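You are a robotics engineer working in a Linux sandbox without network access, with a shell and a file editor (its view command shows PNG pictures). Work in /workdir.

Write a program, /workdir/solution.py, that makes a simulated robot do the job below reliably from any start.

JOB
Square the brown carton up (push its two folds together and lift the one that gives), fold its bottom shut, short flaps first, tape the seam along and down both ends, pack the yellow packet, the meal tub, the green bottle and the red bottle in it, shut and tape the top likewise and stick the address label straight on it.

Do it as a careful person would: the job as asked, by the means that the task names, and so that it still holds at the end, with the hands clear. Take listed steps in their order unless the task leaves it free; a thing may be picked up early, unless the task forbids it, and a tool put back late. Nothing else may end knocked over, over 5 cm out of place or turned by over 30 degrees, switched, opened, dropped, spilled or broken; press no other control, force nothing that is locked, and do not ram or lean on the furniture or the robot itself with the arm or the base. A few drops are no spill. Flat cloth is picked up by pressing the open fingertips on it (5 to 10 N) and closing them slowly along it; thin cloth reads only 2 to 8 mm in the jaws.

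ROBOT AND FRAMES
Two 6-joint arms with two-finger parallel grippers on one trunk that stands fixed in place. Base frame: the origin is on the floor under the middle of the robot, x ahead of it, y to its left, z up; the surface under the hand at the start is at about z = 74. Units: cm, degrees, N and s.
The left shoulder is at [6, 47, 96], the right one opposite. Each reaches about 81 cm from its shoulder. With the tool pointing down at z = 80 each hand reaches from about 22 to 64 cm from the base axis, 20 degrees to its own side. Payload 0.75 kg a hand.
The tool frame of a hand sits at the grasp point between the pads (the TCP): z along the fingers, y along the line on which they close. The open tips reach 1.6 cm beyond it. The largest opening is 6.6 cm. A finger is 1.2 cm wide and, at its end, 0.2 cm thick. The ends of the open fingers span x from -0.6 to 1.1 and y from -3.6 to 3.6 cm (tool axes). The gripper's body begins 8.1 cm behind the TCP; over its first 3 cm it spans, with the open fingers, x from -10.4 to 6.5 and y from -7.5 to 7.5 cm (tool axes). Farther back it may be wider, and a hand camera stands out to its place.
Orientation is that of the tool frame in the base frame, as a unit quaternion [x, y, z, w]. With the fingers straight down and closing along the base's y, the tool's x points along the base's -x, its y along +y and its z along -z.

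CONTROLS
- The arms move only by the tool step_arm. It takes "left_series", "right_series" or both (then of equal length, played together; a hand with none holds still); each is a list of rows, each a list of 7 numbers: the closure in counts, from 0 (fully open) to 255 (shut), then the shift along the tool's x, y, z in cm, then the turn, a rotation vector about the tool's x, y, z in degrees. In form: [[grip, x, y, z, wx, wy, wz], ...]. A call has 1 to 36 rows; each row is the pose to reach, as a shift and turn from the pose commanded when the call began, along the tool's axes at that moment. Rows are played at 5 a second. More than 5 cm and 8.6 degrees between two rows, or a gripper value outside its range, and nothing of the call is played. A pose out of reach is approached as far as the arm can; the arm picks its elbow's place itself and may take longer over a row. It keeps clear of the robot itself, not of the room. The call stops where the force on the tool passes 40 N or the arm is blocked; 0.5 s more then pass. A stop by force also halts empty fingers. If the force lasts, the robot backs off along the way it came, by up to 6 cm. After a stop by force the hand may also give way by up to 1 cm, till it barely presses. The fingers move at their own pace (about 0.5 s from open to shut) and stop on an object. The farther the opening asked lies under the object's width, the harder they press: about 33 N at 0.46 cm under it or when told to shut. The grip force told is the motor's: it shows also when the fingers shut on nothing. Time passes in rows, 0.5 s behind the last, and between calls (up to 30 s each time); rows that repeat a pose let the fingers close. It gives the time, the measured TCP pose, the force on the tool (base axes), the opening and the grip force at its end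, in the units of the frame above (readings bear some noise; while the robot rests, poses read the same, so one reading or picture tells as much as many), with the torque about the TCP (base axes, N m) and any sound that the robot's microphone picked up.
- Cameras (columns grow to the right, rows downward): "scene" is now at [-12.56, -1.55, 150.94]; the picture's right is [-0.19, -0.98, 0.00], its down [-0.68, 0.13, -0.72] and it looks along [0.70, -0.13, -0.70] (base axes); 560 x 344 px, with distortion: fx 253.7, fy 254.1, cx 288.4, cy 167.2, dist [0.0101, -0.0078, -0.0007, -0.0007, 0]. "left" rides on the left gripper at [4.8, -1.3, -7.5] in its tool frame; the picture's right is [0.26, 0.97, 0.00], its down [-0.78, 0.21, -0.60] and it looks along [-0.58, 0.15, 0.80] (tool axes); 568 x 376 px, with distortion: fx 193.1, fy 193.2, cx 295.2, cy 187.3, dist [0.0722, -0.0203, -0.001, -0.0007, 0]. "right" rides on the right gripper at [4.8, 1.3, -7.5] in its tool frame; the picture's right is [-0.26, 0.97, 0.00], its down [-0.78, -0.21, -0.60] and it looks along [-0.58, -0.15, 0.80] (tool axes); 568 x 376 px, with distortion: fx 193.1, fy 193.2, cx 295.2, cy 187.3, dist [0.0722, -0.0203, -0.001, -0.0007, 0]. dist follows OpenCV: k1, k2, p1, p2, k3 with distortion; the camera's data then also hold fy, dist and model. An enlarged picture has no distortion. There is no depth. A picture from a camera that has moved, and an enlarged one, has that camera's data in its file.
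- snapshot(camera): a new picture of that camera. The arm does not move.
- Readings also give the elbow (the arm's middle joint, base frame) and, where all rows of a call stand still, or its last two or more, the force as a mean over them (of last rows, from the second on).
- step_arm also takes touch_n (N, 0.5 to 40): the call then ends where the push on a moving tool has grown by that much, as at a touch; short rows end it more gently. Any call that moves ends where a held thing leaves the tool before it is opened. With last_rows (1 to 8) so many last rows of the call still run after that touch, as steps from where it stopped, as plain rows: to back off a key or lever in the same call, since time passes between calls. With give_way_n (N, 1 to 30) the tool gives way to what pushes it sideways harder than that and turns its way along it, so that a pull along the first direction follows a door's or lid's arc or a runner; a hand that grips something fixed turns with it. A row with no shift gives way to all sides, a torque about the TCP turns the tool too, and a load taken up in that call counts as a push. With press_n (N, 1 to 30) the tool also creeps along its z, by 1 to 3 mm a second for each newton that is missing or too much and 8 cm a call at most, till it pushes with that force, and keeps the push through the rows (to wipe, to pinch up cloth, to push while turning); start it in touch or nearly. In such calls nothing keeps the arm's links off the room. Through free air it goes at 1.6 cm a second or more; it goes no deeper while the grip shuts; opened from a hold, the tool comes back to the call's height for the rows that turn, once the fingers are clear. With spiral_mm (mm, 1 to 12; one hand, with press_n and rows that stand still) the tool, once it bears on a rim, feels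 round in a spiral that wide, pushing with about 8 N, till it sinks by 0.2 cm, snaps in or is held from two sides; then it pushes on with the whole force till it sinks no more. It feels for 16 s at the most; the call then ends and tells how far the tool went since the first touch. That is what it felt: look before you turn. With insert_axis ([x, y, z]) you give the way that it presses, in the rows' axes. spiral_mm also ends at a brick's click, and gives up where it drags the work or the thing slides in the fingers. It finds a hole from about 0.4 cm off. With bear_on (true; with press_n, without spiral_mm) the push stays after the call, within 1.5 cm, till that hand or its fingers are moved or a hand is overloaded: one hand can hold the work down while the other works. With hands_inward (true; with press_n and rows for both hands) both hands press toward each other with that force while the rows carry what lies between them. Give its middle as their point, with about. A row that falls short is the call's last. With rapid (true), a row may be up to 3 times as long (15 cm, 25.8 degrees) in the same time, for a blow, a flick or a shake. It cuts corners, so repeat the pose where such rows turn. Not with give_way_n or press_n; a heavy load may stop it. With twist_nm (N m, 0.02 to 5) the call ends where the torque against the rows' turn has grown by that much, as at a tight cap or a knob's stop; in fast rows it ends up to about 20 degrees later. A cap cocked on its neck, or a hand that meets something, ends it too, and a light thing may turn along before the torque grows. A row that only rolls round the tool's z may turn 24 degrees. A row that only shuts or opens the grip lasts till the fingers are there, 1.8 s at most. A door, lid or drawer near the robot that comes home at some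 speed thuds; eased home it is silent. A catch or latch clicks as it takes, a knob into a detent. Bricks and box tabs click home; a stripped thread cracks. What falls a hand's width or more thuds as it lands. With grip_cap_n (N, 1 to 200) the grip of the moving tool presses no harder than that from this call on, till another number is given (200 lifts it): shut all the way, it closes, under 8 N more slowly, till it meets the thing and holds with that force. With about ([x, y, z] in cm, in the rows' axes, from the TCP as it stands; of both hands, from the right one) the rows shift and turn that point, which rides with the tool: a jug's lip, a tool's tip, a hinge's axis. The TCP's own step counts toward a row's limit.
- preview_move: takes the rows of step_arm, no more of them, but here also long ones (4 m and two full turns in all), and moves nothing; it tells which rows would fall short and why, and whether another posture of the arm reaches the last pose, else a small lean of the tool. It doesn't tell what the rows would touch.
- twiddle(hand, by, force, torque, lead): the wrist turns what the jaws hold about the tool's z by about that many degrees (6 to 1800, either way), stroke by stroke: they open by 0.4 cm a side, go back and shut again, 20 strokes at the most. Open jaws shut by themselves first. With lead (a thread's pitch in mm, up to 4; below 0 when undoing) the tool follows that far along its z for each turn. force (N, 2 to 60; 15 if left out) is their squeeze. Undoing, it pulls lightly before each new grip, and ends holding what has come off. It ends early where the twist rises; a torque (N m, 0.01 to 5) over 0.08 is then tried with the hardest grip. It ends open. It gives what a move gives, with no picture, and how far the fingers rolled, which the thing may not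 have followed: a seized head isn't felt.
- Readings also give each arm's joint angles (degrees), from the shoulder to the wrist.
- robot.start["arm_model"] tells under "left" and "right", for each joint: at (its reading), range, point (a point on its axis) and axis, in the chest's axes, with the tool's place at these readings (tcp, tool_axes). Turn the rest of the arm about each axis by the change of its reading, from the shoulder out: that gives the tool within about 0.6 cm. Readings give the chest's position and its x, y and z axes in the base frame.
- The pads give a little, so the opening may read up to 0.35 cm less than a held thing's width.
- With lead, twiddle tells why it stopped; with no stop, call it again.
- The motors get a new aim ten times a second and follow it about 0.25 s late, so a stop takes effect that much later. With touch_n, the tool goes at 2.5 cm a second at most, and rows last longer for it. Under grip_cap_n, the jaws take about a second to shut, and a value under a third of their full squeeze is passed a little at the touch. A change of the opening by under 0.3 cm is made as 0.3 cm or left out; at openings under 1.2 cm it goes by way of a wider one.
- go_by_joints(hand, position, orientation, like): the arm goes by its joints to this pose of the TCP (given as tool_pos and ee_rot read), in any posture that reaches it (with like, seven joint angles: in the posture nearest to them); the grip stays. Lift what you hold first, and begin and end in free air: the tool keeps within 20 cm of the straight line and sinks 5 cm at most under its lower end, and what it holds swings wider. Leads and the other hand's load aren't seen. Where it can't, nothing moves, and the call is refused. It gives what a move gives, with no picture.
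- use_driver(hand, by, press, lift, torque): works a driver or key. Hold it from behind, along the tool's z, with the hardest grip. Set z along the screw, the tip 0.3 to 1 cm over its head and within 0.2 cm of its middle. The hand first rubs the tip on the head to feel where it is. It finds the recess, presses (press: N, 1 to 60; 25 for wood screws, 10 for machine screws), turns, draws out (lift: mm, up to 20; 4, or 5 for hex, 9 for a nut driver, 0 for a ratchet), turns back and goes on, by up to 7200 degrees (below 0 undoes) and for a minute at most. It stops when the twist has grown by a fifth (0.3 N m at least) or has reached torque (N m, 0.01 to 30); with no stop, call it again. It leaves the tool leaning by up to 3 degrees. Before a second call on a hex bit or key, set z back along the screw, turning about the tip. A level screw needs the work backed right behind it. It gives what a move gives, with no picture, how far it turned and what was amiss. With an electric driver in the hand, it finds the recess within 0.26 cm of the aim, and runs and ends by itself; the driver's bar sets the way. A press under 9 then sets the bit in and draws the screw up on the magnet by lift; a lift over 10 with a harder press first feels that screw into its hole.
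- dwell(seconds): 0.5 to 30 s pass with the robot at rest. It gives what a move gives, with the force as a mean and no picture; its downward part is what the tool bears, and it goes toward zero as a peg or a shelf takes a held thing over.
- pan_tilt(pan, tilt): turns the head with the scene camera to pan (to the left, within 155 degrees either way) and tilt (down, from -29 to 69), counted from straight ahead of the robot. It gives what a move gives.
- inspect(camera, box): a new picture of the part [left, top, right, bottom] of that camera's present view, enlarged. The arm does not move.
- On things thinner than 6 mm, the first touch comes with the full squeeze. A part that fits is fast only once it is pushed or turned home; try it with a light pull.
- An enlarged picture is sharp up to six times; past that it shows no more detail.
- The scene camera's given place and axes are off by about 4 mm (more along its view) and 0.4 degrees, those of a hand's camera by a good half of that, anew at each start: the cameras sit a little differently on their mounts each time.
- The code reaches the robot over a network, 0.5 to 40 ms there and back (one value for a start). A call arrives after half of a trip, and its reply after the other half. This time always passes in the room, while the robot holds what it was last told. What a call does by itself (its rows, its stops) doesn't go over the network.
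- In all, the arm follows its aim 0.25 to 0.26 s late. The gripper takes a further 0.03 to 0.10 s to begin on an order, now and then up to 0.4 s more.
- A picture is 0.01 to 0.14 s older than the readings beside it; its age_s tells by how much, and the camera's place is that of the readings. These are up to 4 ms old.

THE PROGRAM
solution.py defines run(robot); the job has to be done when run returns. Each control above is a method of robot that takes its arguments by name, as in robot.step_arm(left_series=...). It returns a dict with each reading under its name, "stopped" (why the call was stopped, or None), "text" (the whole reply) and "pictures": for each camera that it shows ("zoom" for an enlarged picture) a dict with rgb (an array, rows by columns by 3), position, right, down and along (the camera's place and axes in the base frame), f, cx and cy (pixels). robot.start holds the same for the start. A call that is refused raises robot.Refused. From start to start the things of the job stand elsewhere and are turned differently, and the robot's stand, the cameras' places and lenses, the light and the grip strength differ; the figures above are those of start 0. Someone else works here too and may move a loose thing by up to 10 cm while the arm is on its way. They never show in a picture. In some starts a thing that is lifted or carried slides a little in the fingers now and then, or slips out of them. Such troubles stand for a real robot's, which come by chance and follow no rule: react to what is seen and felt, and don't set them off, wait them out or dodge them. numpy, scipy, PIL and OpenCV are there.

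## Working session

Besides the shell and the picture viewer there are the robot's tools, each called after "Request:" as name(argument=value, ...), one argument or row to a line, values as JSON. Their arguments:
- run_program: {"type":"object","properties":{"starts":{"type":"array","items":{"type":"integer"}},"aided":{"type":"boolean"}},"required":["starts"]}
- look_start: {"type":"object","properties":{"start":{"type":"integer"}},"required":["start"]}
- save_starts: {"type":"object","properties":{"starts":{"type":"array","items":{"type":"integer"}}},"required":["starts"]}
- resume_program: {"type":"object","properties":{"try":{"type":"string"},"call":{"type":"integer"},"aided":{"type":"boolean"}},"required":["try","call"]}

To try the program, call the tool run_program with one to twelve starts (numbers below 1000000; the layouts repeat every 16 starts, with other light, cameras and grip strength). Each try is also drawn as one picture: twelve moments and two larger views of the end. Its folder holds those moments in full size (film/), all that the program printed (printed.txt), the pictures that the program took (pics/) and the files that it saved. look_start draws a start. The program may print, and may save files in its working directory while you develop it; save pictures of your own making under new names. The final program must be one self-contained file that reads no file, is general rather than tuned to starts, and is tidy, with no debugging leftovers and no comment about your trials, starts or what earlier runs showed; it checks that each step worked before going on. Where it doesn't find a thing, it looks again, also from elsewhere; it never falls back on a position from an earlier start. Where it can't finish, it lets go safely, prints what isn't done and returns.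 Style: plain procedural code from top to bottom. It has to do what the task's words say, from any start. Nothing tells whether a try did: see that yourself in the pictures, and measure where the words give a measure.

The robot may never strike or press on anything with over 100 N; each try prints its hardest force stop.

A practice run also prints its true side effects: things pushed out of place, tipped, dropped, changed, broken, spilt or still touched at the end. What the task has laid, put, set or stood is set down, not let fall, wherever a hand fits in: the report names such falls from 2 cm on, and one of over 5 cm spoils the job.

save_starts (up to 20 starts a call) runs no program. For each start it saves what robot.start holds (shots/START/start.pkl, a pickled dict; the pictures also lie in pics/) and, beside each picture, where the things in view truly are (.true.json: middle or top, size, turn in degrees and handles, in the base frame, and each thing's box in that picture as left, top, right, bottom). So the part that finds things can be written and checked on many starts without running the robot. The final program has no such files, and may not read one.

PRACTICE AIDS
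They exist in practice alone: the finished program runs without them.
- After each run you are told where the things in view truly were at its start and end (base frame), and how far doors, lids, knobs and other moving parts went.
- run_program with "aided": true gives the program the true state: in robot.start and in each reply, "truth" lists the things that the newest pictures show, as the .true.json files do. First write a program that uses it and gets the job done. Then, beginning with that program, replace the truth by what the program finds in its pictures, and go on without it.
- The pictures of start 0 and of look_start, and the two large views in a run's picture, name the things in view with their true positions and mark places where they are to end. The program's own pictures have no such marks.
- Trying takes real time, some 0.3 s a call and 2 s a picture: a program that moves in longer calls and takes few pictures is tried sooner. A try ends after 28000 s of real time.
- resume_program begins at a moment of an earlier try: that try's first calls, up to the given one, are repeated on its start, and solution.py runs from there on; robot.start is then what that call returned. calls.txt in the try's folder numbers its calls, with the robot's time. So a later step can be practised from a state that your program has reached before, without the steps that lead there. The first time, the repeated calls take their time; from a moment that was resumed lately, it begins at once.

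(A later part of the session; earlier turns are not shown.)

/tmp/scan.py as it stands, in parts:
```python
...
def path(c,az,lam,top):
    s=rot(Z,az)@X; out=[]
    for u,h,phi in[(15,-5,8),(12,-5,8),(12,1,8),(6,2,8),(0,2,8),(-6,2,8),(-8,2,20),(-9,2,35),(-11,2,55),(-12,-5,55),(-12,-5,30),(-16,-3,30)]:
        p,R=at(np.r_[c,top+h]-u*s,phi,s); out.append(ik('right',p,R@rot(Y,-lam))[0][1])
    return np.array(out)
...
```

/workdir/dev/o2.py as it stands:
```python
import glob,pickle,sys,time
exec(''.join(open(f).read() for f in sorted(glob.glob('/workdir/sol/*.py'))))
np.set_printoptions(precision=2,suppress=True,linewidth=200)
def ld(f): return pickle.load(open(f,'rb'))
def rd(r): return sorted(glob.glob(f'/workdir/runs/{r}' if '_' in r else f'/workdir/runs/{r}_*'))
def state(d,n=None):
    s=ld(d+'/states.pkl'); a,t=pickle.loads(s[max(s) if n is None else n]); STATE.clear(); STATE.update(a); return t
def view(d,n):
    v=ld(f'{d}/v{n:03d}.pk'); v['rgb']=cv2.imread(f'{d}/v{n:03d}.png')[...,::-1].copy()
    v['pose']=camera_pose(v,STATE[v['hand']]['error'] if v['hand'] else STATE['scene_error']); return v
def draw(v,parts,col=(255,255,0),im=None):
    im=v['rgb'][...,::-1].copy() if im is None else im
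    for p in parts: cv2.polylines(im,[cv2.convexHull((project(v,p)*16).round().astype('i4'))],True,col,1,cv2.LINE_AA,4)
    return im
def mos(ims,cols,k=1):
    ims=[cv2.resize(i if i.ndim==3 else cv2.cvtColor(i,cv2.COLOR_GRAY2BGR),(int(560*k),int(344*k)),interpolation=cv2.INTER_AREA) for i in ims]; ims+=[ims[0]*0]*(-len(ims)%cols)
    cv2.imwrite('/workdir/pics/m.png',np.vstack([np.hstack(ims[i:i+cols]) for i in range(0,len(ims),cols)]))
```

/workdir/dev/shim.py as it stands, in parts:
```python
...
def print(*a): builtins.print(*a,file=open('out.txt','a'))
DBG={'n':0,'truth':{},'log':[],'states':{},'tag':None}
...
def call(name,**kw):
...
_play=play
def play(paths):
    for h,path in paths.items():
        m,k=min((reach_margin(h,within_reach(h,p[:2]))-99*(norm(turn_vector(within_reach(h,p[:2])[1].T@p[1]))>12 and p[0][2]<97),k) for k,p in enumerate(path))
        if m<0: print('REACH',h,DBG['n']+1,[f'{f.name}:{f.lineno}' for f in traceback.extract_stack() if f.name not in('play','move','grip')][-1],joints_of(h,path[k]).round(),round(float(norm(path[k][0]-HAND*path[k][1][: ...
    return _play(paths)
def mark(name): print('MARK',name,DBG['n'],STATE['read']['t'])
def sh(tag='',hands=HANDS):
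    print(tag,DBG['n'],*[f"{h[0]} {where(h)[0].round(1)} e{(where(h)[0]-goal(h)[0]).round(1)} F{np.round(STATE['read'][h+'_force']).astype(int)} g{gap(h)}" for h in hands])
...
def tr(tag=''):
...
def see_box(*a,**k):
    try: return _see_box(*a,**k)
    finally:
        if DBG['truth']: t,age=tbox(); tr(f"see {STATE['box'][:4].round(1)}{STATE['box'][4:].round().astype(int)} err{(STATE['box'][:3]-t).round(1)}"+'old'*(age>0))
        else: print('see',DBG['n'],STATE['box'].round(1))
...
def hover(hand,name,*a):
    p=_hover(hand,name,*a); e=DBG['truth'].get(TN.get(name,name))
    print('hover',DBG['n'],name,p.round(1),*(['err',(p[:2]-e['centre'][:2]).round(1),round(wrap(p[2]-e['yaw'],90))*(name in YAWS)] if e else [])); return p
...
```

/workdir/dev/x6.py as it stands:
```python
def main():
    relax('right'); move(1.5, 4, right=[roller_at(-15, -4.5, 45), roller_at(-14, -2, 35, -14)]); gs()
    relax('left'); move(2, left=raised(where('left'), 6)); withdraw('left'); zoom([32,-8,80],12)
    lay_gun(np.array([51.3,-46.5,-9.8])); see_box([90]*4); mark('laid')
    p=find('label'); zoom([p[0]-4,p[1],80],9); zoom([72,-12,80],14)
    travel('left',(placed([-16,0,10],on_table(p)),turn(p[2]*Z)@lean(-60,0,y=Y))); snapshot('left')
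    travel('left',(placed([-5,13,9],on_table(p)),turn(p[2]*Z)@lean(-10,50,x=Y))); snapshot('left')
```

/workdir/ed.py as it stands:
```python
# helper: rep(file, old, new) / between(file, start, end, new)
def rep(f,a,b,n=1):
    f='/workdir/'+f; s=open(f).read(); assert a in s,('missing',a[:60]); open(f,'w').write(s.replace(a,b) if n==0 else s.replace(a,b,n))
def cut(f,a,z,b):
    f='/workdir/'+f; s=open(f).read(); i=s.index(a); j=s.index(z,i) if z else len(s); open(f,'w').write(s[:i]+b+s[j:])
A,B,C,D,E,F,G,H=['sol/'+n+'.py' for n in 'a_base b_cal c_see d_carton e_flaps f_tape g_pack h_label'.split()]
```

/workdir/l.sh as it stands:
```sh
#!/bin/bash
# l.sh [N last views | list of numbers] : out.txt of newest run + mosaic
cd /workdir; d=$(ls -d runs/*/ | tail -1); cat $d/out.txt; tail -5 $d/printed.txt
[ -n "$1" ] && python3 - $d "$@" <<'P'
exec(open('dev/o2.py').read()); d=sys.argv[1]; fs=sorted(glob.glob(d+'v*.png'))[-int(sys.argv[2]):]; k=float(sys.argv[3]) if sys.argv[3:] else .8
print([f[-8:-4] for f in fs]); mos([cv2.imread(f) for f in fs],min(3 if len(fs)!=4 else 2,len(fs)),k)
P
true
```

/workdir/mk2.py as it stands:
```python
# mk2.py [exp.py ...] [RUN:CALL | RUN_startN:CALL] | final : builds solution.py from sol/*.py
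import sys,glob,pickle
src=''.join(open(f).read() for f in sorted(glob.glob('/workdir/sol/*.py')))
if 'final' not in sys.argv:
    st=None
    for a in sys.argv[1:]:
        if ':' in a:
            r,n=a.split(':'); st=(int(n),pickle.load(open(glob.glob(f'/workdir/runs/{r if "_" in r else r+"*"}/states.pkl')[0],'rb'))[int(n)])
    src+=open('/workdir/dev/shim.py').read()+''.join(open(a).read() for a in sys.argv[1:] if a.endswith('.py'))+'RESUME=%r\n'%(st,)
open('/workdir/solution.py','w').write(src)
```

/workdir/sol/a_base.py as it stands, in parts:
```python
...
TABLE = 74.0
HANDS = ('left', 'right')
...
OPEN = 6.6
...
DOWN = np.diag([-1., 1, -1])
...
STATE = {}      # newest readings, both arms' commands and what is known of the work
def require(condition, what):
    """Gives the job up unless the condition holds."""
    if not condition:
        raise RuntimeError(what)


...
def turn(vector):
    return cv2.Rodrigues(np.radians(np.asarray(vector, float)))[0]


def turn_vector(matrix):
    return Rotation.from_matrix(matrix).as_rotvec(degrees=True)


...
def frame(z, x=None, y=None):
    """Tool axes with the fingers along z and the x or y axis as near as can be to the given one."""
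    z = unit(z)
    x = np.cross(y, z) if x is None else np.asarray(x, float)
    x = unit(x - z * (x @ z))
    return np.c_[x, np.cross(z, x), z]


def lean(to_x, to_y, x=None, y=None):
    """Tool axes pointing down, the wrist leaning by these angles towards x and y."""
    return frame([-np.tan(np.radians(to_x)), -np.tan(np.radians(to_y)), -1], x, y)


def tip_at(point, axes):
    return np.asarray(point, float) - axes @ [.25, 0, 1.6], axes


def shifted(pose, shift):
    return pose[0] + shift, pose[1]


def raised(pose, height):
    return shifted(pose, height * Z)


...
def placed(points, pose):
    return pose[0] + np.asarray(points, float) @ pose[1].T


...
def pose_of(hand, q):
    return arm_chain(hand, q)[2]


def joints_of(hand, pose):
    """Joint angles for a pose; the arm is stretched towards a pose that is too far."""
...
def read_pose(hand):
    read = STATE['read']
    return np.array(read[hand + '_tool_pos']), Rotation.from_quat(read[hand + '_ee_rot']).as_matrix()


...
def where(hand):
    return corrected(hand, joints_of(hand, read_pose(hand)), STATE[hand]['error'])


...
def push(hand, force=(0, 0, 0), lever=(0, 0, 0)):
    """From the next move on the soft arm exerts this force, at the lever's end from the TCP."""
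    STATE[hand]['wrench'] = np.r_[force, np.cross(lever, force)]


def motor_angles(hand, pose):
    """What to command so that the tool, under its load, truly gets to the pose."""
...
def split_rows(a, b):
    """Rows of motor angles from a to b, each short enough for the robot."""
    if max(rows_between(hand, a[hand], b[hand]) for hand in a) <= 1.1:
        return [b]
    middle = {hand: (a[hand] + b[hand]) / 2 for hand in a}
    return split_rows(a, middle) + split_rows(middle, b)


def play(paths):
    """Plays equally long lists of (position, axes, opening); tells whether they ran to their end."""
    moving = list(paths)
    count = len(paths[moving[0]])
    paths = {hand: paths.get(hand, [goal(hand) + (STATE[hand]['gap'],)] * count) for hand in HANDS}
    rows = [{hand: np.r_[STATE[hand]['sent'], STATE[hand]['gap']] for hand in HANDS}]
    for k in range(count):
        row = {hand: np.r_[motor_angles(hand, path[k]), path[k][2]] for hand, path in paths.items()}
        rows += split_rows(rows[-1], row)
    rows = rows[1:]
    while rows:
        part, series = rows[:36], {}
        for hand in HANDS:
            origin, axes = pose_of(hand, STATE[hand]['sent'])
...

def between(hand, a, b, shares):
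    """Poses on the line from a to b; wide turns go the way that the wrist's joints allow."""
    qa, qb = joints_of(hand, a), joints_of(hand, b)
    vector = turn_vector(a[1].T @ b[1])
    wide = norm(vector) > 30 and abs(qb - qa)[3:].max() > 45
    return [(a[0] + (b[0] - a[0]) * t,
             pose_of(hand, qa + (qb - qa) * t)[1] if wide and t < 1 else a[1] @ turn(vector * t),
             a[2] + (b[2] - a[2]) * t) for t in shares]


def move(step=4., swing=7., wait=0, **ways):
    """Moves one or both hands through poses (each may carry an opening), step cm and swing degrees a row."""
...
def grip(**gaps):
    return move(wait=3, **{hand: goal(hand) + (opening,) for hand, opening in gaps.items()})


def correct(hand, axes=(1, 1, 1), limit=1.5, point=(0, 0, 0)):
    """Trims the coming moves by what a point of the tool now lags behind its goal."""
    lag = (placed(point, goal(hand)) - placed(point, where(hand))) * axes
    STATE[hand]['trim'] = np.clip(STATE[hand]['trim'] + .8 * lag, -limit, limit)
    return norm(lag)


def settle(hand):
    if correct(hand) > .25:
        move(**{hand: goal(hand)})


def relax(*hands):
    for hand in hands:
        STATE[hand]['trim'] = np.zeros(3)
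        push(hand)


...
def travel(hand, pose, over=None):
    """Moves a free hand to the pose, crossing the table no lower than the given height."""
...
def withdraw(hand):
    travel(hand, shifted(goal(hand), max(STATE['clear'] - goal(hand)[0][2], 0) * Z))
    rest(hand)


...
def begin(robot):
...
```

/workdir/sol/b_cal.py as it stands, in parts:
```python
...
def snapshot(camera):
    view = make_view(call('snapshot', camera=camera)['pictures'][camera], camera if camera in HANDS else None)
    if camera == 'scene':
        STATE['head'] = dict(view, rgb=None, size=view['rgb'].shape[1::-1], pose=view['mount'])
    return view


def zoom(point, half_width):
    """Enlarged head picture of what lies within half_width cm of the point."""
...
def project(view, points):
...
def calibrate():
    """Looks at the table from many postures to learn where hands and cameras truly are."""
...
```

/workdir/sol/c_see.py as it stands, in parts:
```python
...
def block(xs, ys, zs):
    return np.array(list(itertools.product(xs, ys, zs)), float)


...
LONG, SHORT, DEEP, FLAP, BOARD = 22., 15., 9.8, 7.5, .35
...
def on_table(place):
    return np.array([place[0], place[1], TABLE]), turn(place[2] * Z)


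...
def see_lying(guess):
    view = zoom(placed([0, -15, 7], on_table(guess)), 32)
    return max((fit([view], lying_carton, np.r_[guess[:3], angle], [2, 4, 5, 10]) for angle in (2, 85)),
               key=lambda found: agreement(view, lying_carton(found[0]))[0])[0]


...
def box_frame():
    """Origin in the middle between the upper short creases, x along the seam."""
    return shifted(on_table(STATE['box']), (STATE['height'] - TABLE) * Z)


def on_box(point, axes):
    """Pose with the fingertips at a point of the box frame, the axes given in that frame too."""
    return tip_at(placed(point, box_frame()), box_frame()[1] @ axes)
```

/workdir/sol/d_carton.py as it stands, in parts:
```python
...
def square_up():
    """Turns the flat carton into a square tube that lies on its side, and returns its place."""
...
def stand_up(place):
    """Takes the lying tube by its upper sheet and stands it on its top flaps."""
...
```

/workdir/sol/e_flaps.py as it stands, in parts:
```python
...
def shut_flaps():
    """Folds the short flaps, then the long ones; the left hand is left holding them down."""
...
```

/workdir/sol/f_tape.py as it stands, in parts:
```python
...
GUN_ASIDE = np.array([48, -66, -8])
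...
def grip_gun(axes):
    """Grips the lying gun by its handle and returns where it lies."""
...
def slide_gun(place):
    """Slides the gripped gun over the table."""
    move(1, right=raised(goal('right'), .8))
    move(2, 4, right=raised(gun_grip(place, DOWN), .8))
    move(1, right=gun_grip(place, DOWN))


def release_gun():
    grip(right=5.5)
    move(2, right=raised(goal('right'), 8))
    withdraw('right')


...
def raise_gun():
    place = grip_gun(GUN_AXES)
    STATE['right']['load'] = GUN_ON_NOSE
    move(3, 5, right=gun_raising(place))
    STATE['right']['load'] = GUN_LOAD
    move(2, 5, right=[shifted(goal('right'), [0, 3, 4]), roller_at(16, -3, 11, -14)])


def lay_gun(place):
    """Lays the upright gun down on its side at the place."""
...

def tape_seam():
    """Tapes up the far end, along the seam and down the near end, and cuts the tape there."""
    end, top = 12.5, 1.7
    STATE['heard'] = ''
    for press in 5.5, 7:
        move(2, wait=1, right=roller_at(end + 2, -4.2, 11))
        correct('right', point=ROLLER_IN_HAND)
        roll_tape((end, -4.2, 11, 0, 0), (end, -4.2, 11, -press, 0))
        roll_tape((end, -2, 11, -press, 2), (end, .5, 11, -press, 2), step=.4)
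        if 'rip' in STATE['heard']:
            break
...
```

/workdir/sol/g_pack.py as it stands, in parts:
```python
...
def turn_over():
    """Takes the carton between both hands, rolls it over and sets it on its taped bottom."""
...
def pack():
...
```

View /workdir/pics/m.png

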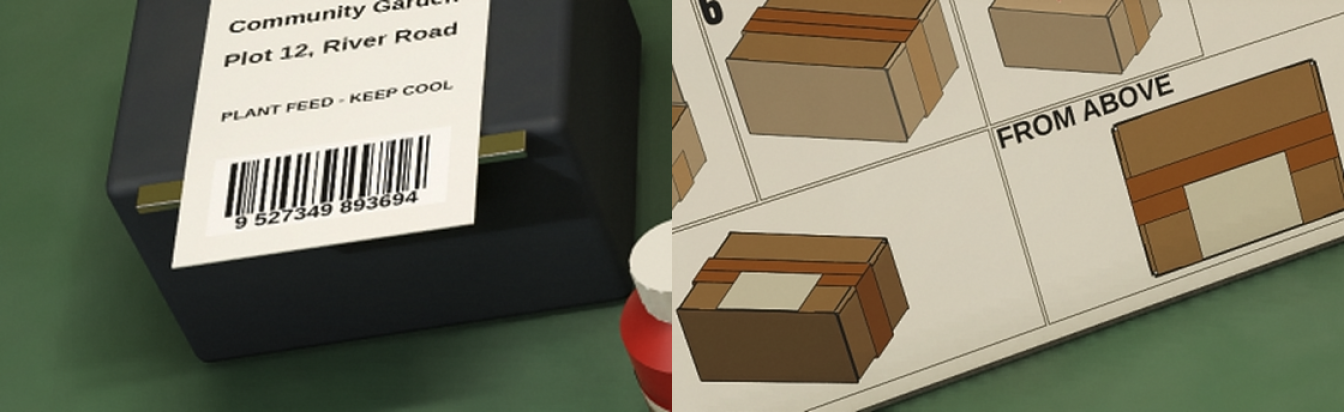

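```bash
cd /workdir && python3 - <<'P'
from ed import *
cut(A,"    rows = [{hand: np.r_[STATE[hand]['sent']","def between(",'''    rows = [{hand: np.r_[motor_angles(hand, path[k]), path[k][2]] for hand, path in paths.items()}
            for k in range(count)]
    stops = 0
    while rows and stops < 2:
        rows, stopped = send_rows(rows)
        stops += bool(stopped) and 'left the tool' not in stopped
    for hand in moving:
        STATE[hand].update(dict(goal=where(hand), trim=np.zeros(3)) if rows else dict(goal=paths[hand][-1][:2]))
    return not rows


''')
rep(A,"def play(paths):",'''def send_rows(rows):
    """Plays rows of motor angles and openings in one call; returns those left, and why it was stopped."""
    rows = [{hand: np.r_[STATE[hand]['sent'], STATE[hand]['gap']] for hand in HANDS}] + rows
    rows = [row for a, b in zip(rows, rows[1:]) for row in split_rows(a, b)]
    count, series = min(len(rows), 36), {}
    for hand in HANDS:
        origin, axes = pose_of(hand, STATE[hand]['sent'])
        series[hand + '_series'] = []
        for row in rows[:count]:
            p, r = pose_of(hand, row[hand])
            closure = float(np.clip((OPEN - row[hand][6]) / OPEN * 255, 0, 255))
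            series[hand + '_series'].append([closure, *(axes.T @ (p - origin)).tolist(),
                                             *turn_vector(axes.T @ r).tolist()])
    stopped = call('step_arm', **series)['stopped'] or ''
    if 'row ' in stopped:
        count = min(count, int(stopped.split('row ')[1].split()[0].strip(':,')))
    for hand in HANDS:
        STATE[hand]['gap'] = rows[count - 1][hand][6]
        STATE[hand]['sent'] = joints_of(hand, read_pose(hand)) if stopped else rows[count - 1][hand][:6]
    return rows[count - bool(stopped):], stopped


def play(paths):''')
rep(F,"def tape_seam():","def tape_seam(start=-3.3, finish=-3.9):")
rep(F,"-4.2,","start,",0); rep(F,"-4.9,","finish,",0)
open(H,'w').write('''# ---------------------------------------------------------------- the label

LABEL_SPOT = np.array([0, 3.3, .6])     # in the box frame
LABEL_GRIP = -4.3                       # where the fingertips hold it, from its middle


def on_label(label, along, up, pitch):
    """The left hand's pose for the label's near end; label is the pose of its middle when flat."""
    return tip_at(placed([LABEL_GRIP + along, 0, up], label), label[1] @ turn(pitch * Y) @ frame(X, x=Y))


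def peel_label():
    """Pinches the end of the label that stands over the feeder's bar and peels the label off."""
    def on_feeder(place, *grip_pose):
        return on_label(raised(on_table(place), 7.5), *grip_pose)

    place = hover('left', 'label', lambda place: on_feeder(place, -3, 6, 40) + (OPEN,))
    move(2, wait=1, left=[on_feeder(place, -5, 3, 25) + (3,), on_feeder(place, -4, 0, 18)])
    for _ in range(2):
        settle('left')
    move(1, wait=1, left=on_feeder(place, 0, 0, 18))
    settle('left')
    lb('at')
    grip(left=0)
    lb('gripped')
    move(.6, 3, left=on_feeder(place, 1.2, 3.5, 30))
    lb('half')
    move(.6, 3, left=[on_feeder(place, 3, 7.5, 35), on_feeder(place, 3, 12, 28)])
    lb('off')
''')
open('dev/shim.py','a').write('''def lb(tag='',hand='left'):
    zoom(placed([0,0,5],where('left')),13); e=DBG['truth'].get('address label'); hand and snapshot(hand)
    sh(tag,['left']); e and print('   label',e['centre'],e['yaw'],e.get('tilt'),e.get('size'),'age',DBG['n']-e['n'])
''')
open('dev/x6.py','w').write('''def main():
    tape_seam(); zoom([32,-8,80],12); mark('taped')
    lay_gun(np.array([51.3,-46.5,-9.8])); see_box([90]*4); mark('laid')
    peel_label()
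    L=shifted(box_frame(),box_frame()[1]@LABEL_SPOT)
    move(2,left=on_label(L,0,12,28),wait=2); lb('over')
    move(2,left=on_label(L,0,12,10),wait=2); lb('over10')
''')
P
grep -n "left the tool" -r runs/0[0-4]*/out.txt | head -3 | cut -c1-400; python3 mk2.py dev/x6.py 067:392
```

```text
runs/032_start6/out.txt:3:STOP 77 row 2 (right hand): the held thing left the tool
runs/032_start6/out.txt:7:STOP 78 row 2 (right hand): the held thing left the tool
runs/041_start6/out.txt:30:stopped in row 5 (left hand): the held thing left the tool; the commanded pose is now the measured one
```

Request:
resume_program(
  try="067_start0",
  call=392,
  aided=true,
)

```text
start 0: the program ran to its end; ended at 801 s after 52 calls; force stops 0; side effects: order label is still touched; picture: runs/069_start0/film.png
truly, at the start (base frame, cm): yellow packet middle [48.5, 30.7, 75.7], turned -106.0 degrees; brown carton inside top [42.3, -5.0, 81.8], turned -105.0 degrees; meal tub middle [40.2, 18.0, 76.2], turned 96.0 degrees; green bottle middle [47.9, 21.9, 78.2], turned -126.0 degrees; red bottle middle [52.5, 12.1, 78.2], turned -118.0 degrees; address label middle [62.0, 21.0, 81.5], turned -93.0 degrees; brown carton back bottom flap middle [34.1, -18.2, 75.1], turned to 0.0 degrees (shut 90.0, open 0.0); brown carton front bottom flap middle [38.1, -3.8, 74.2], turned to 0.0 degrees (shut 90.0, open 0.0); brown carton back wall middle [42.9, -20.7, 75.1], turned to 178.0 degrees (shut 90.0, open 0.0); brown carton left bottom flap middle [39.4, -0.5, 74.8], turned to 0.0 degrees (shut 90.0, open 0.0); brown carton left wall middle [47.8, -2.8, 74.8], turned to 2.0 degrees (shut 90.0, open 0.0); brown carton back top flap middle [51.7, -23.1, 75.1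], turned to 0.0 degrees (shut 90.0, open 0.0); brown carton front top flap middle [55.7, -8.6, 74.2], turned to 0.0 degrees (shut 90.0, open 0.0); brown carton left top flap middle [56.2, -5.1, 74.8], turned to 0.0 degrees (shut 90.0, open 0.0); label feeder middle [64.5, 20.8, 77.7], turned -93.0 degrees
truly, at the end (base frame, cm): brown carton middle [41.7, -0.6, 79.5], turned 3.0 degrees; address label middle [41.5, -4.2, 94.9], turned -87.0 degrees; brown carton left top flap middle [34.9, -8.6, 84.4], turned to 90.0 degrees (shut 90.0, open 0.0); brown carton front top flap middle [42.0, -4.4, 84.8], turned to 90.3 degrees (shut 90.0, open 0.0); brown carton back top flap middle [42.7, -12.1, 84.8], turned to 90.1 degrees (shut 90.0, open 0.0); brown carton right top flap middle [49.7, -7.9, 84.4], turned to 90.0 degrees (shut 90.0, open 0.0); brown carton left wall middle [31.1, -8.9, 79.5], turned to 89.0 degrees (shut 90.0, open 0.0); brown carton back wall middle [42.9, -15.9, 79.5], turned to 91.0 degrees (shut 90.0, open 0.0); brown carton right wall middle [53.5, -7.6, 79.5], turned to 89.0 degrees (shut 90.0, open 0.0); brown carton back bottom flap middle [42.7, -12.1, 74.2], turned to 90.0 degrees (shut 90.0, open 0.0); red tape gun middle [52.9, -44.8, 76.9], turned -8.0 degrees; label feeder middle [64.5, 20.8, 77.7], turned -93.0 degrees
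truly, parts that move: brown carton back bottom flap turns from 90 (shut) to 0 (open) degrees: 0 at the start, 0 to 90.1 on the way, 90 at the end; brown carton front bottom flap turns from 90 (shut) to 0 (open) degrees: 0 at the start, 0 to 90.2 on the way, 90 at the end; brown carton back wall turns from 90 (shut) to 0 (open) degrees: 178 at the start, 91 to 178 on the way, 91 at the end; brown carton left bottom flap turns from 90 (shut) to 0 (open) degrees: 0 at the start, 0 to 89.7 on the way, 89.7 at the end; brown carton left wall turns from 90 (shut) to 0 (open) degrees: 2 at the start, 2 to 89 on the way, 89 at the end; brown carton back top flap turns from 90 (shut) to 0 (open) degrees: 0 at the start, -40.3 to 90.3 on the way, 90.1 at the end; brown carton front top flap turns from 90 (shut) to 0 (open) degrees: 0 at the start, -0.1 to 90.3 on the way, 90.3 at the end; brown carton left top flap turns from 90 (shut) to 0 (open) degrees: 0 at the start, -1.2 to 99.1 on the way, 90 at the end
```

```bash
cd /workdir && ./l.sh 12 0.75
```

```text
(12.5, -3.3, 11, -5.5, 0) 394 rol [ 9.8 -0.2 -3.9] phi 3 inh [-0.1  0.8 -1.6] t 87 box [-0. -0.  1.] F [17  5 -7] T -1.07 g 2.32 rip
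HEARD 395 rip, rip
(12.5, 0.5, 11, -5.5, 2) 395 rol [9.5 0.1 0.1] phi 2 inh [-0.1  1.  -1.6] t 88 box [-0. -0.  1.] F [ 6  1 -9] T -0.79 g 2.35 rip, rip
(10.5, 2.2, 11, -2, 0) 396 rol [9.2 0.3 1.9] phi 7 inh [ 0.2  0.4 -1.5] t 88 box [-0. -0.  1.] F [13  5 -3] T 0.18 g 2.16 rip
HEARD 397 rip, rip
(3, 1.7, 11, -1, -10) 397 rol [ 3.1 -0.5  1.9] phi 9 inh [ 0.3  0.4 -1.6] t 87 box [-0. -0.  1.] F [7 2 5] T -0.02 g 2.16 rip, rip
HEARD 400 rip, rip
(-3, 1.7, 12, -1, -10) 400 rol [-2.9 -0.2  1.9] phi 10 inh [ 0.3  0.4 -1.6] t 87 box [-0. -0.  1.] F [6 3 4] T -0.03 g 2.16 rip, rip
(-9, 1.7, 14, -1, -10) 401 rol [-9.3 -0.2  1.9] phi 12 inh [ 0.2  0.4 -1.5] t 87 box [-0. -0.  1.] F [5 2 5] T -0.1 g 2.16 rip
(-13.5, 1.7, 18, -1, -9) 402 rol [-14.8  -0.7   0. ] phi 14 inh [ 0.3  0.4 -1.6] t 85 box [-0. -0.  1.] F [ 6  4 -7] T 0.23 g 2.16 rip
(-14, -1.6, 54, 0, -2) 403 rol [-13.9   0.4  -1.7] phi 53 inh [ 0.5  0.3 -1.6] t 88 box [-0. -0.  1.] F [1 0 1] T 0.38 g 2.16 
(-12.5, -1.6, 54, 6, -1) 404 rol [-11.2   0.7   0.3] phi 60 inh [ 0.9 -0.5 -1.4] t 88 box [-0. -0.  1.] F [-10  -4   2] T 1.21 g 2.4 rip
(-12.5, -3.9, 54, 6, -2) 405 rol [-11.   -0.   -2.4] phi 60 inh [ 0.9 -0.5 -1.4] t 87 box [-0. -0.  1.] F [-4  0  1] T 1.0 g 2.4 rip
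HEARD 406 snap, rip, snap, rip, snap
(-12.5, -3.9, 38, 6, -1) 406 rol [-10.5   0.1  -2.5] phi 46 inh [ 0.9 -0.6 -1.4] t 85 box [-0. -0.  1.] F [ -6   0 -12] T 0.97 g 2.43 snap, rip, snap, rip, snap
MARK taped 411 758.5
laid 415 rol [ 21.7 -44.7  -5.1] phi 93 inh [ 0.5  0.2 -1.9] t 0 box [-0. -0.  1.] F [-3  4 25] T 0.14 g 2.19 
see [42.  -8.2  2.2 -1.6][90 90 90 85] err[-0.3  0.1 -0.8]old 420 ton [41.7, -0.6, 79.5] y3 t90
MARK laid 420 777.5
hover 424 label [62.  20.9 -3.4] err [-0.  -0.1] 0
at 429 l [56.2 20.8 82.1] e[ 0.1 -0.2  0.1] F[1 0 1] g2.97
   label [62.0, 21.0, 81.5] -93.0 0 [7.6, 11.4, 0.0] age 1
gripped 432 l [56.3 20.8 82.7] e[ 0.2 -0.2  0.7] F[-6  2  6] g0.0
   label [62.0, 21.0, 82.1] -93.0 0 [7.6, 11.4, 0.0] age 1
half 435 l [57.3 21.  85.3] e[-0.1  0.1 -0.5] F[ 0 -1 -4] g0.0
   label [62.7, 21.2, 83.4] -93.0 19 [7.6, 11.4, 0.0] age 1
off 438 l [59.1 21.1 93.6] e[-0.1  0.3 -0.7] F[ 7 -4 -2] g0.0
   label [63.7, 21.4, 90.0] -93.0 42 [7.6, 11.4, 0.0] age 1
over 441 l [36.1 -5.3 97.5] e[-0.1  0.1 -0.3] F[-2 11 -1] g0.0
   label [40.7, -4.4, 94.1] -87.0 41 [7.6, 11.4, 0.0] age 1
over10 444 l [36.1 -5.1 96.9] e[ 0.1  0.2 -0.4] F[ 1 -1  2] g0.0
   label [41.5, -4.2, 94.9] -87.0 26 [7.6, 11.4, 0.0] age 1
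END 444 real 154
['v428', 'v429', 'v431', 'v432', 'v434', 'v435', 'v437', 'v438', 'v440', 'v441', 'v443', 'v444']
```

View /workdir/pics/m.png

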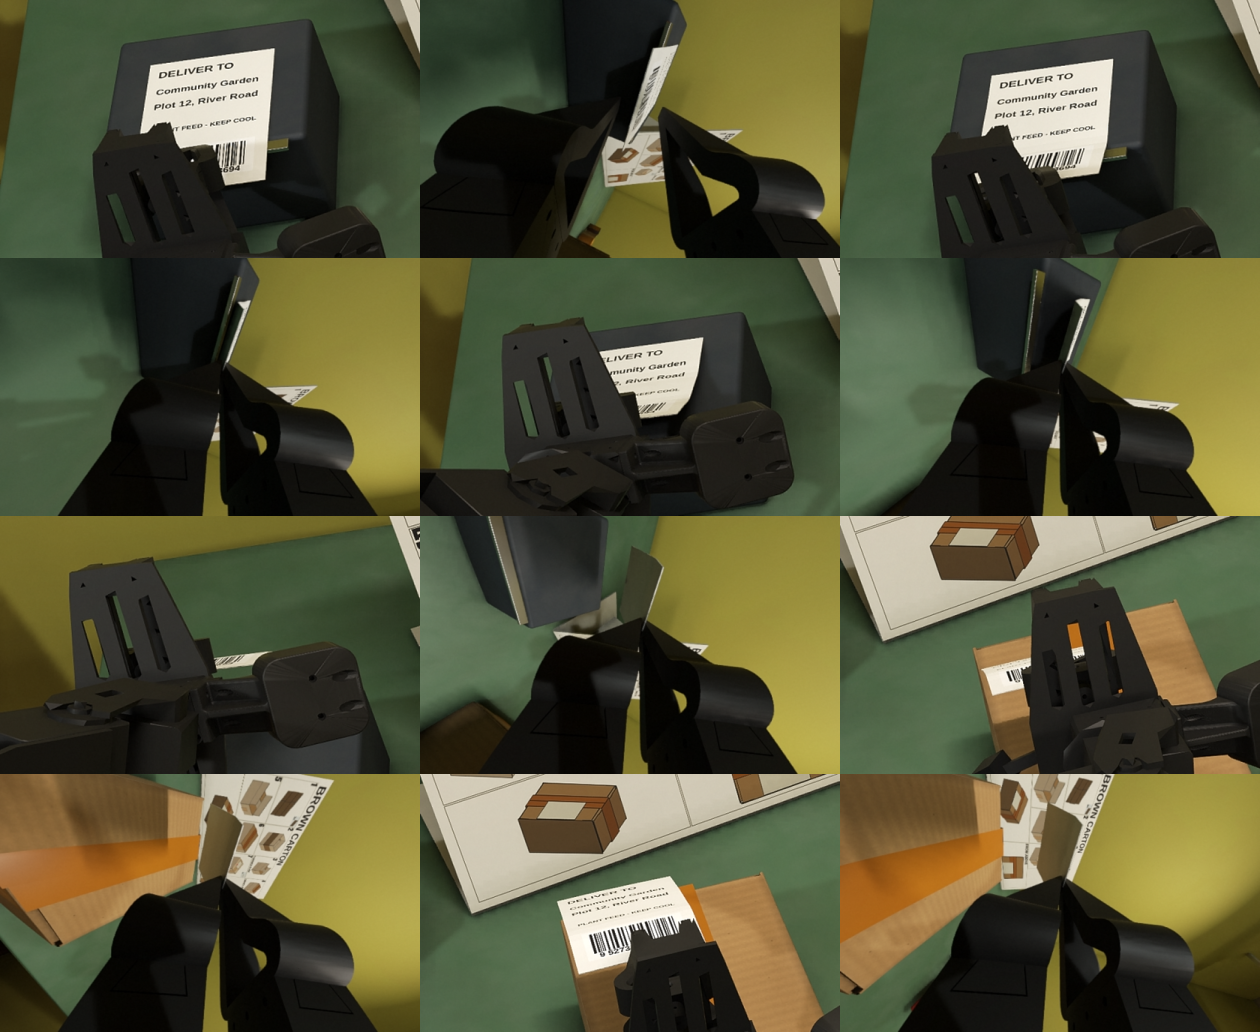

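```bash
cd /workdir && cat >> sol/h_label.py <<'P'


def lay_label():
    """Lays the held label on the carton, far end first, and rubs it down."""
    label = placed(LABEL_SPOT, box_frame()), box_frame()[1]

    def rubbing(along, up=0.):
        return on_box(LABEL_SPOT + [along, 0, up], lean(-8 - max(along, 0) * 2, 0, x=-X))

    move(2.5, wait=1, left=[on_label(label, 1, 11, 10), on_label(label, 1, 6.5, 10)])
    settle('left')
    move(.5, 3, left=[on_label(label, 1, 4.3, 10), on_label(label, .4, 2.6, 11)])
    lb('low')
    correct('left')
    move(.5, 3, left=on_label(label, .1, .7, 22))
    lb('down')
    travel('right', rubbing(2, 4) + (4,), TABLE + 20)
    settle('right')
    move(1, right=rubbing(2))
    push('right', -6 * Z)
    move(.7, right=[rubbing(2), rubbing(5), rubbing(0)])
    sh('rub'); lb('rub', 'right')
    move(wait=2, left=on_label(label, .1, 1.4, 22) + (1.5,))
    move(.5, left=on_label(label, -2, 1.4, 22))
    lb('back2')
    move(1, left=[on_label(label, -5, 2, 22), on_label(label, -8, 6, 22)])
    withdraw('left')
    lb('back', 'right')
    move(.7, right=[rubbing(-5.2), rubbing(5.2)])
    sh('rub'); tr()
    relax('right')
    move(2, right=rubbing(5, 6))
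    withdraw('right')
    zoom(label[0], 15)
    print(DBG['truth']['address label'])
P
cat > dev/x6.py <<'P'
def main():
    lay_label(); see_box([90]*4)
    travel('right',on_box([-17,-6,3],lean(-35,-40,x=-Y))); snapshot('right')
    travel('right',on_box([17,-12,3],lean(0,-60,x=X))); snapshot('right')
P
python3 mk2.py dev/x6.py 069:438
```

```text
(no output)
```

Request:
resume_program(
  try="069_start0",
  call=438,
  aided=true,
)

```text
start 0: the program ran to its end; ended at 879 s after 37 calls; force stops 0; side effects: none; picture: runs/070_start0/film.png
truly, at the start (base frame, cm): yellow packet middle [48.5, 30.7, 75.7], turned -106.0 degrees; brown carton inside top [42.3, -5.0, 81.8], turned -105.0 degrees; meal tub middle [40.2, 18.0, 76.2], turned 96.0 degrees; green bottle middle [47.9, 21.9, 78.2], turned -126.0 degrees; red bottle middle [52.5, 12.1, 78.2], turned -118.0 degrees; address label middle [62.0, 21.0, 81.5], turned -93.0 degrees; brown carton back bottom flap middle [34.1, -18.2, 75.1], turned to 0.0 degrees (shut 90.0, open 0.0); brown carton front bottom flap middle [38.1, -3.8, 74.2], turned to 0.0 degrees (shut 90.0, open 0.0); brown carton back wall middle [42.9, -20.7, 75.1], turned to 178.0 degrees (shut 90.0, open 0.0); brown carton left bottom flap middle [39.4, -0.5, 74.8], turned to 0.0 degrees (shut 90.0, open 0.0); brown carton left wall middle [47.8, -2.8, 74.8], turned to 2.0 degrees (shut 90.0, open 0.0); brown carton back top flap middle [51.7, -23.1, 75.1], turned to 0.0 degrees (shut 90.0, open 0.0); brown carton front top flap middle [55.7, -8.6, 74.2], turned to 0.0 degrees (shut 90.0, open 0.0); brown carton left top flap middle [56.2, -5.1, 74.8], turned to 0.0 degrees (shut 90.0, open 0.0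); label feeder middle [64.5, 20.8, 77.7], turned -93.0 degrees
truly, at the end (base frame, cm): brown carton middle [44.6, 1.0, 79.5], turned 1.0 degrees; address label middle [44.7, -2.8, 85.0], turned -89.0 degrees; brown carton right top flap middle [52.2, -6.6, 84.4], turned to 89.9 degrees (shut 90.0, open 0.0); brown carton right wall middle [56.0, -6.4, 79.5], turned to 88.9 degrees (shut 90.0, open 0.0); brown carton back top flap middle [45.1, -10.5, 84.8], turned to 89.9 degrees (shut 90.0, open 0.0); brown carton back wall middle [45.1, -14.3, 79.5], turned to 91.1 degrees (shut 90.0, open 0.0); carton leaflet middle [80.3, -10.3, 87.3], turned -76.0 degrees; brown carton front top flap middle [44.6, -2.8, 84.8], turned to 90.2 degrees (shut 90.0, open 0.0); brown carton front bottom flap middle [44.6, -2.8, 74.2], turned to 90.0 degrees (shut 90.0, open 0.0); brown carton left top flap middle [37.5, -6.8, 84.4], turned to 89.9 degrees (shut 90.0, open 0.0); red tape gun middle [52.9, -44.8, 76.9], turned -8.0 degrees; brown carton left bottom flap middle [37.5, -6.8, 74.5], turned to 89.7 degrees (shut 90.0, open 0.0); brown carton left wall middle [33.7, -6.9, 79.5], turned to 88.9 degrees (shut 90.0, open 0.0); label feeder middle [64.5, 20.8, 77.7], turned -93.0 degrees
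truly, parts that move: brown carton back bottom flap turns from 90 (shut) to 0 (open) degrees: 0 at the start, 0 to 0 on the way, 0 at the end; brown carton front bottom flap turns from 90 (shut) to 0 (open) degrees: 0 at the start, 0 to 90 on the way, 90 at the end; brown carton back wall turns from 90 (shut) to 0 (open) degrees: 178 at the start, 91 to 178 on the way, 91.1 at the end; brown carton left bottom flap turns from 90 (shut) to 0 (open) degrees: 0 at the start, 0 to 89.7 on the way, 89.7 at the end; brown carton left wall turns from 90 (shut) to 0 (open) degrees: 2 at the start, 2 to 89 on the way, 88.9 at the end; brown carton back top flap turns from 90 (shut) to 0 (open) degrees: 0 at the start, 0 to 90.3 on the way, 89.9 at the end; brown carton front top flap turns from 90 (shut) to 0 (open) degrees: 0 at the start, 0 to 90.3 on the way, 90.2 at the end; brown carton left top flap turns from 90 (shut) to 0 (open) degrees: 0 at the start, 0 to 90 on the way, 89.9 at the end
```

```bash
cd /workdir && ./l.sh 15 0.7
```

```text
low 443 l [36.8 -5.1 88. ] e[0.3 0.2 0.1] F[-2 10  4] g0.0
   label [42.4, -4.2, 86.6] -87.0 19 [7.6, 11.4, 0.0] age 1
down 446 l [36.4 -5.3 86.2] e[ 0.2  0.1 -0.1] F[ 0 -1 -2] g0.0
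   label [42.1, -4.4, 85.7] -87.0 2 [7.6, 11.4, 0.0] age 1
rub 450 l [36.  -5.5 86.3] e[-0.3 -0.2 -0. ] F[-1  2 -3] g0.0 r [43.  -5.7 86.7] e[ 1.1 -0.8  0.1] F[8 7 5] g4.0
rub 452 l [36.  -5.5 86.3] e[-0.3 -0.2 -0. ] F[-1  2 -3] g0.0
   label [41.7, -4.7, 85.7] -87.0 0 [7.6, 11.4, 0.0] age 1
back2 456 l [34.5 -5.1 86.5] e[ 0.4  0.4 -0.5] F[  3 -11  -3] g1.49
   label [41.5, -4.7, 85.2] -87.0 0 [7.6, 11.4, 0.0] age 1
back 461 l [ 30.3  53.7 103.3] e[-0.1  0.1 -0.3] F[-4 -1 -2] g6.35
   label [41.5, -4.7, 85.0] -87.0 0 [7.6, 11.4, 0.0] age 1
rub 462 l [ 30.4  53.6 103.4] e[ 0.   0.1 -0.2] F[-2 -1 -2] g6.35 r [45.7 -3.8 86.8] e[-1.2  0.9  0.2] F[-4 -2  5] g3.97
 462 bt=89 fb=90 ft=90 lb=89 lt=89 lw=88 ton [44.5, 1.0, 79.5] y1 t90
{'name': 'address label', 'centre': [44.7, -2.8, 85.0], 'size': [7.6, 11.4, 0.0], 'yaw': -89.0, 'tilt': 0, 'foot_top_z': [85.0, 85.0], 'n': 466}
see [44.6 -6.6  1.2  0. ][90 86 90 90] err[-0.2  0.   0.2]old 467 ton [44.6, 1.0, 79.5] y1 t90
REACH right 468 travel:307 [ 62.  -6. 139. -94.   8.  50.] 26.6
REACH right 470 travel:307 [ 62.  -6. 139. -94.   8.  50.] 26.6
END 475 real 130
['v442', 'v443', 'v445', 'v446', 'v451', 'v452', 'v455', 'v456', 'v460', 'v461', 'v466', 'v467', 'v469', 'v475']
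```

View /workdir/pics/m.png

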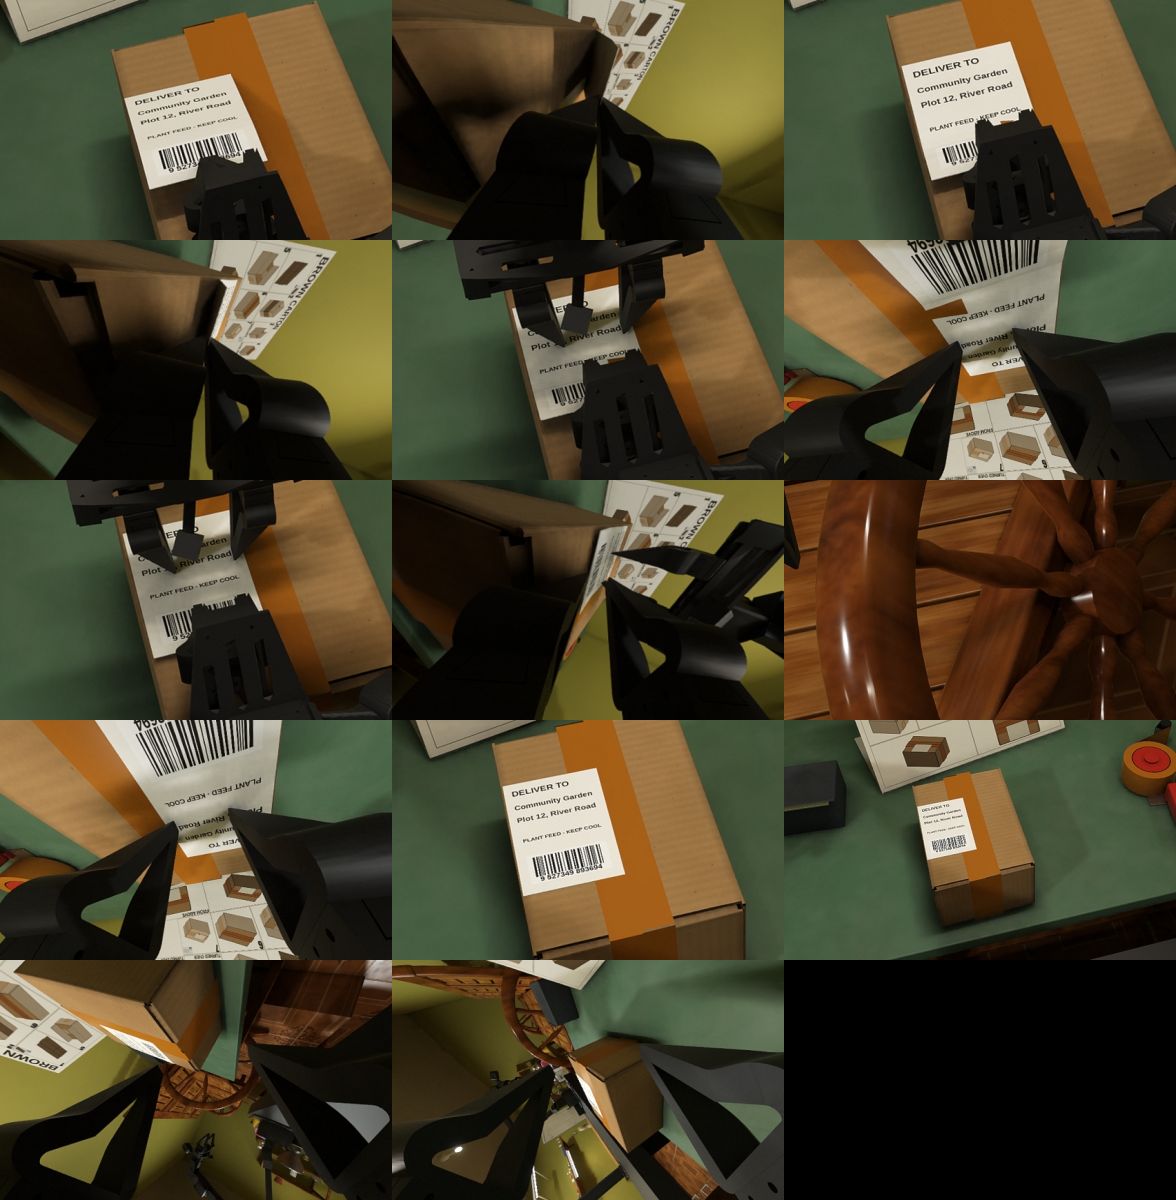

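```bash
cd /workdir && cat >> dev/o2.py <<'P'
def rect(v,o,ex,ey,w,h,k=20):
    g=np.stack(np.meshgrid(np.arange(w*k)/k,np.arange(h*k)/k),-1); P=o+g[...,:1]*ex+g[...,1:]*ey
    im=cv2.remap(v['rgb'][...,::-1],project(v,P).astype('f4'),None,cv2.INTER_LINEAR)
    im=np.clip(im*(230/max(np.percentile(im,97),30)),0,255).astype('u1')
    for y in range(0,int(h*k),k): im[y,:6+6*(y%(5*k)==k)]=(255,255,0)
    return im
P
python3 - <<'P'
exec(open('dev/o2.py').read())
d=rd('070')[0]; state(d); c,C=box_frame()
ims=[rect(view(d,n),placed([-11.35,9,1.6],(c,C)),-C[:,1],-Z,18,13) for n in (467,469)]
d=rd('069')[0]; state(d,420); c,C=box_frame()
ims+=[rect(view(d,n),placed([-11.35,9,1.6],(c,C)),-C[:,1],-Z,18,13) for n in (411,)]
cv2.imwrite('pics/m.png',np.hstack(ims))
P
```

```text
(no output)
```

View /workdir/pics/m.png

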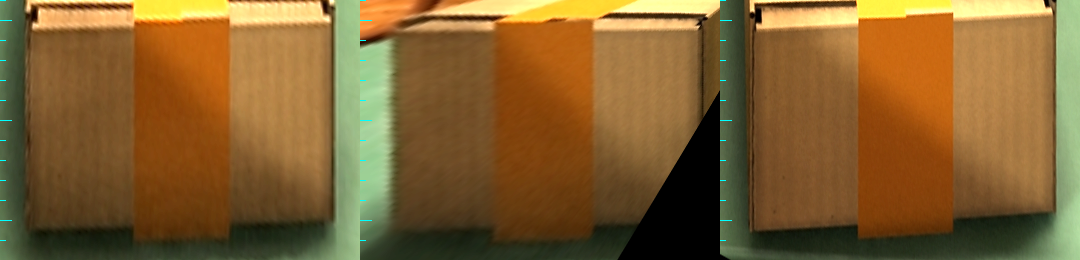

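```bash
cd /workdir && python3 - <<'P'
from ed import *
cut(H,"def peel_label","",'''def peel_label():
    """Pinches the end of the label that stands over the feeder's bar and peels the label off."""
    def on_feeder(place, *grip_pose):
        return on_label(raised(on_table(place), 7.5), *grip_pose)

    place = hover('left', 'label', lambda place: on_feeder(place, -3, 6, 40) + (OPEN,))
    move(2, wait=1, left=[on_feeder(place, -5, 3, 25) + (3,), on_feeder(place, -4, 0, 18)])
    for _ in range(2):
        settle('left')
    move(1, wait=1, left=on_feeder(place, 0, 0, 18))
    settle('left')
    grip(left=0)
    move(.6, 3, left=[on_feeder(place, 1.2, 3.5, 30), on_feeder(place, 3, 7.5, 30), on_feeder(place, 3, 13, 10)])


def lay_label():
    """Lays the held label on the carton, far end first, and presses it down from end to end."""
    label = placed(LABEL_SPOT, box_frame()), box_frame()[1]

    def dabs(*alongs):
        return [on_box(LABEL_SPOT + [along, 0, up], lean(-8 - max(along, 0) * 2, 0, x=-X))
                for along in alongs for up in (1, -.6, -.6, -.6, 1)]

    move(2.5, wait=1, left=[on_label(label, 1, 11, 10), on_label(label, 1, 6.5, 10)])
    settle('left')
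    lb('over', None)
    move(.5, 3, left=[on_label(label, 1, 4.3, 10), on_label(label, .4, 2.6, 11)])
    correct('left')
    move(.5, 3, left=on_label(label, .1, .7, 22))
    travel('right', raised(dabs(5)[0], 2) + (4,), TABLE + 20)
    settle('right')
    move(.8, right=dabs(5, 3.7, 2.4, 1.1)[:-1])
    sh('dab')
    move(wait=2, left=on_label(label, .1, 1.4, 22) + (1.5,))
    move(.7, left=[on_label(label, -2, 1.4, 22), on_label(label, -5, 2, 22), on_label(label, -8, 6, 22)])
    withdraw('left')
    move(.8, right=dabs(1.1, -.2, -1.5, -2.8, -4, -5.2)[4:])
    withdraw('right')


def stick_label():
    peel_label()
    lay_label()
    see_box([90] * 4)
    print('LABEL', DBG['truth'].get('address label'))


''')
rep(F,"def tape_seam(start=-3.3, finish=-3.9):","def tape_seam():")
rep(F,"end, top = 12.5, 1.7","end, top, start, finish = 12.5, 1.7, -3.3, -3.9")
open(F,'a').write('''def taped_share():
    """The share of the seam and of the near end on which the head camera sees tape."""
    view = zoom(placed([-3, 0, -2], box_frame()), 24)
    rgb = cv2.GaussianBlur(view['rgb'].astype(np.float32), (0, 0), 2) + 2
    seam = np.r_[block(range(-10, 11, 2), (0,), (.6,)), block((-LONG / 2 - BOARD,), (0,), (-1, -2, -3))]
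    pixels = project(view, placed(seam + block((0,), (0, -5.5, 5.5), (0,))[:, None], box_frame()))
    tints = cv2.remap(np.log(rgb[..., 0] / rgb[..., 2]), pixels.astype(np.float32), None, cv2.INTER_LINEAR)
    print('tint', (tints[0] - tints[1:].min(0)).round(1))
    return np.mean(tints[0] - tints[1:].min(0) > .25)


def seal(gun_place):
    """Folds the upper flaps shut and tapes them; the gun is laid down at the given place."""
    shut_flaps()
    mark('shut')
    raise_gun()
    mark('gun')
    tape_seam()
    lay_gun(gun_place)
    see_box([90] * 4)
    mark('taped')
    require(taped_share() > .5, 'the tape does not cover the seam')


''')
open('sol/z_run.py','w').write('''# ---------------------------------------------------------------- the job

def erect_carton():
    place = square_up()
    mark('square')
    for _ in range(3):
        if stand_up(place):
            return
        place = see_lying(place)
    require(False, 'the carton could not be stood up')


def run(robot):
    begin(robot)
    calibrate()
    mark('cal')
    STATE['gun home'] = grip_gun(DOWN)
    slide_gun(GUN_ASIDE)
    release_gun()
    mark('parked')
    erect_carton()
    mark('stood')
    seal(GUN_ASIDE)
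    turn_over()
    mark('turned')
    pack()
    mark('returned')
    seal(STATE['gun home'])
    stick_label()
    mark('DONE')
''')
P
cat > s.sh <<'P'
#!/bin/bash
# s.sh [RUN] : compact summary of all starts of a run
cd /workdir; r=${1:-$(ls runs | tail -1 | cut -c1-3)}
for d in runs/${r}_*; do echo "== $(basename $d): $(grep MARK $d/out.txt | awk '{printf "%s:%s ",$2,$3}')"; grep -E "^(STOP|Error|SHORT|NOTE|LABEL)|thud" $d/out.txt | cut -c1-170 | head -${2:-8}; done
P
chmod +x s.sh; python3 mk2.py; nproc
```

```text
2
```

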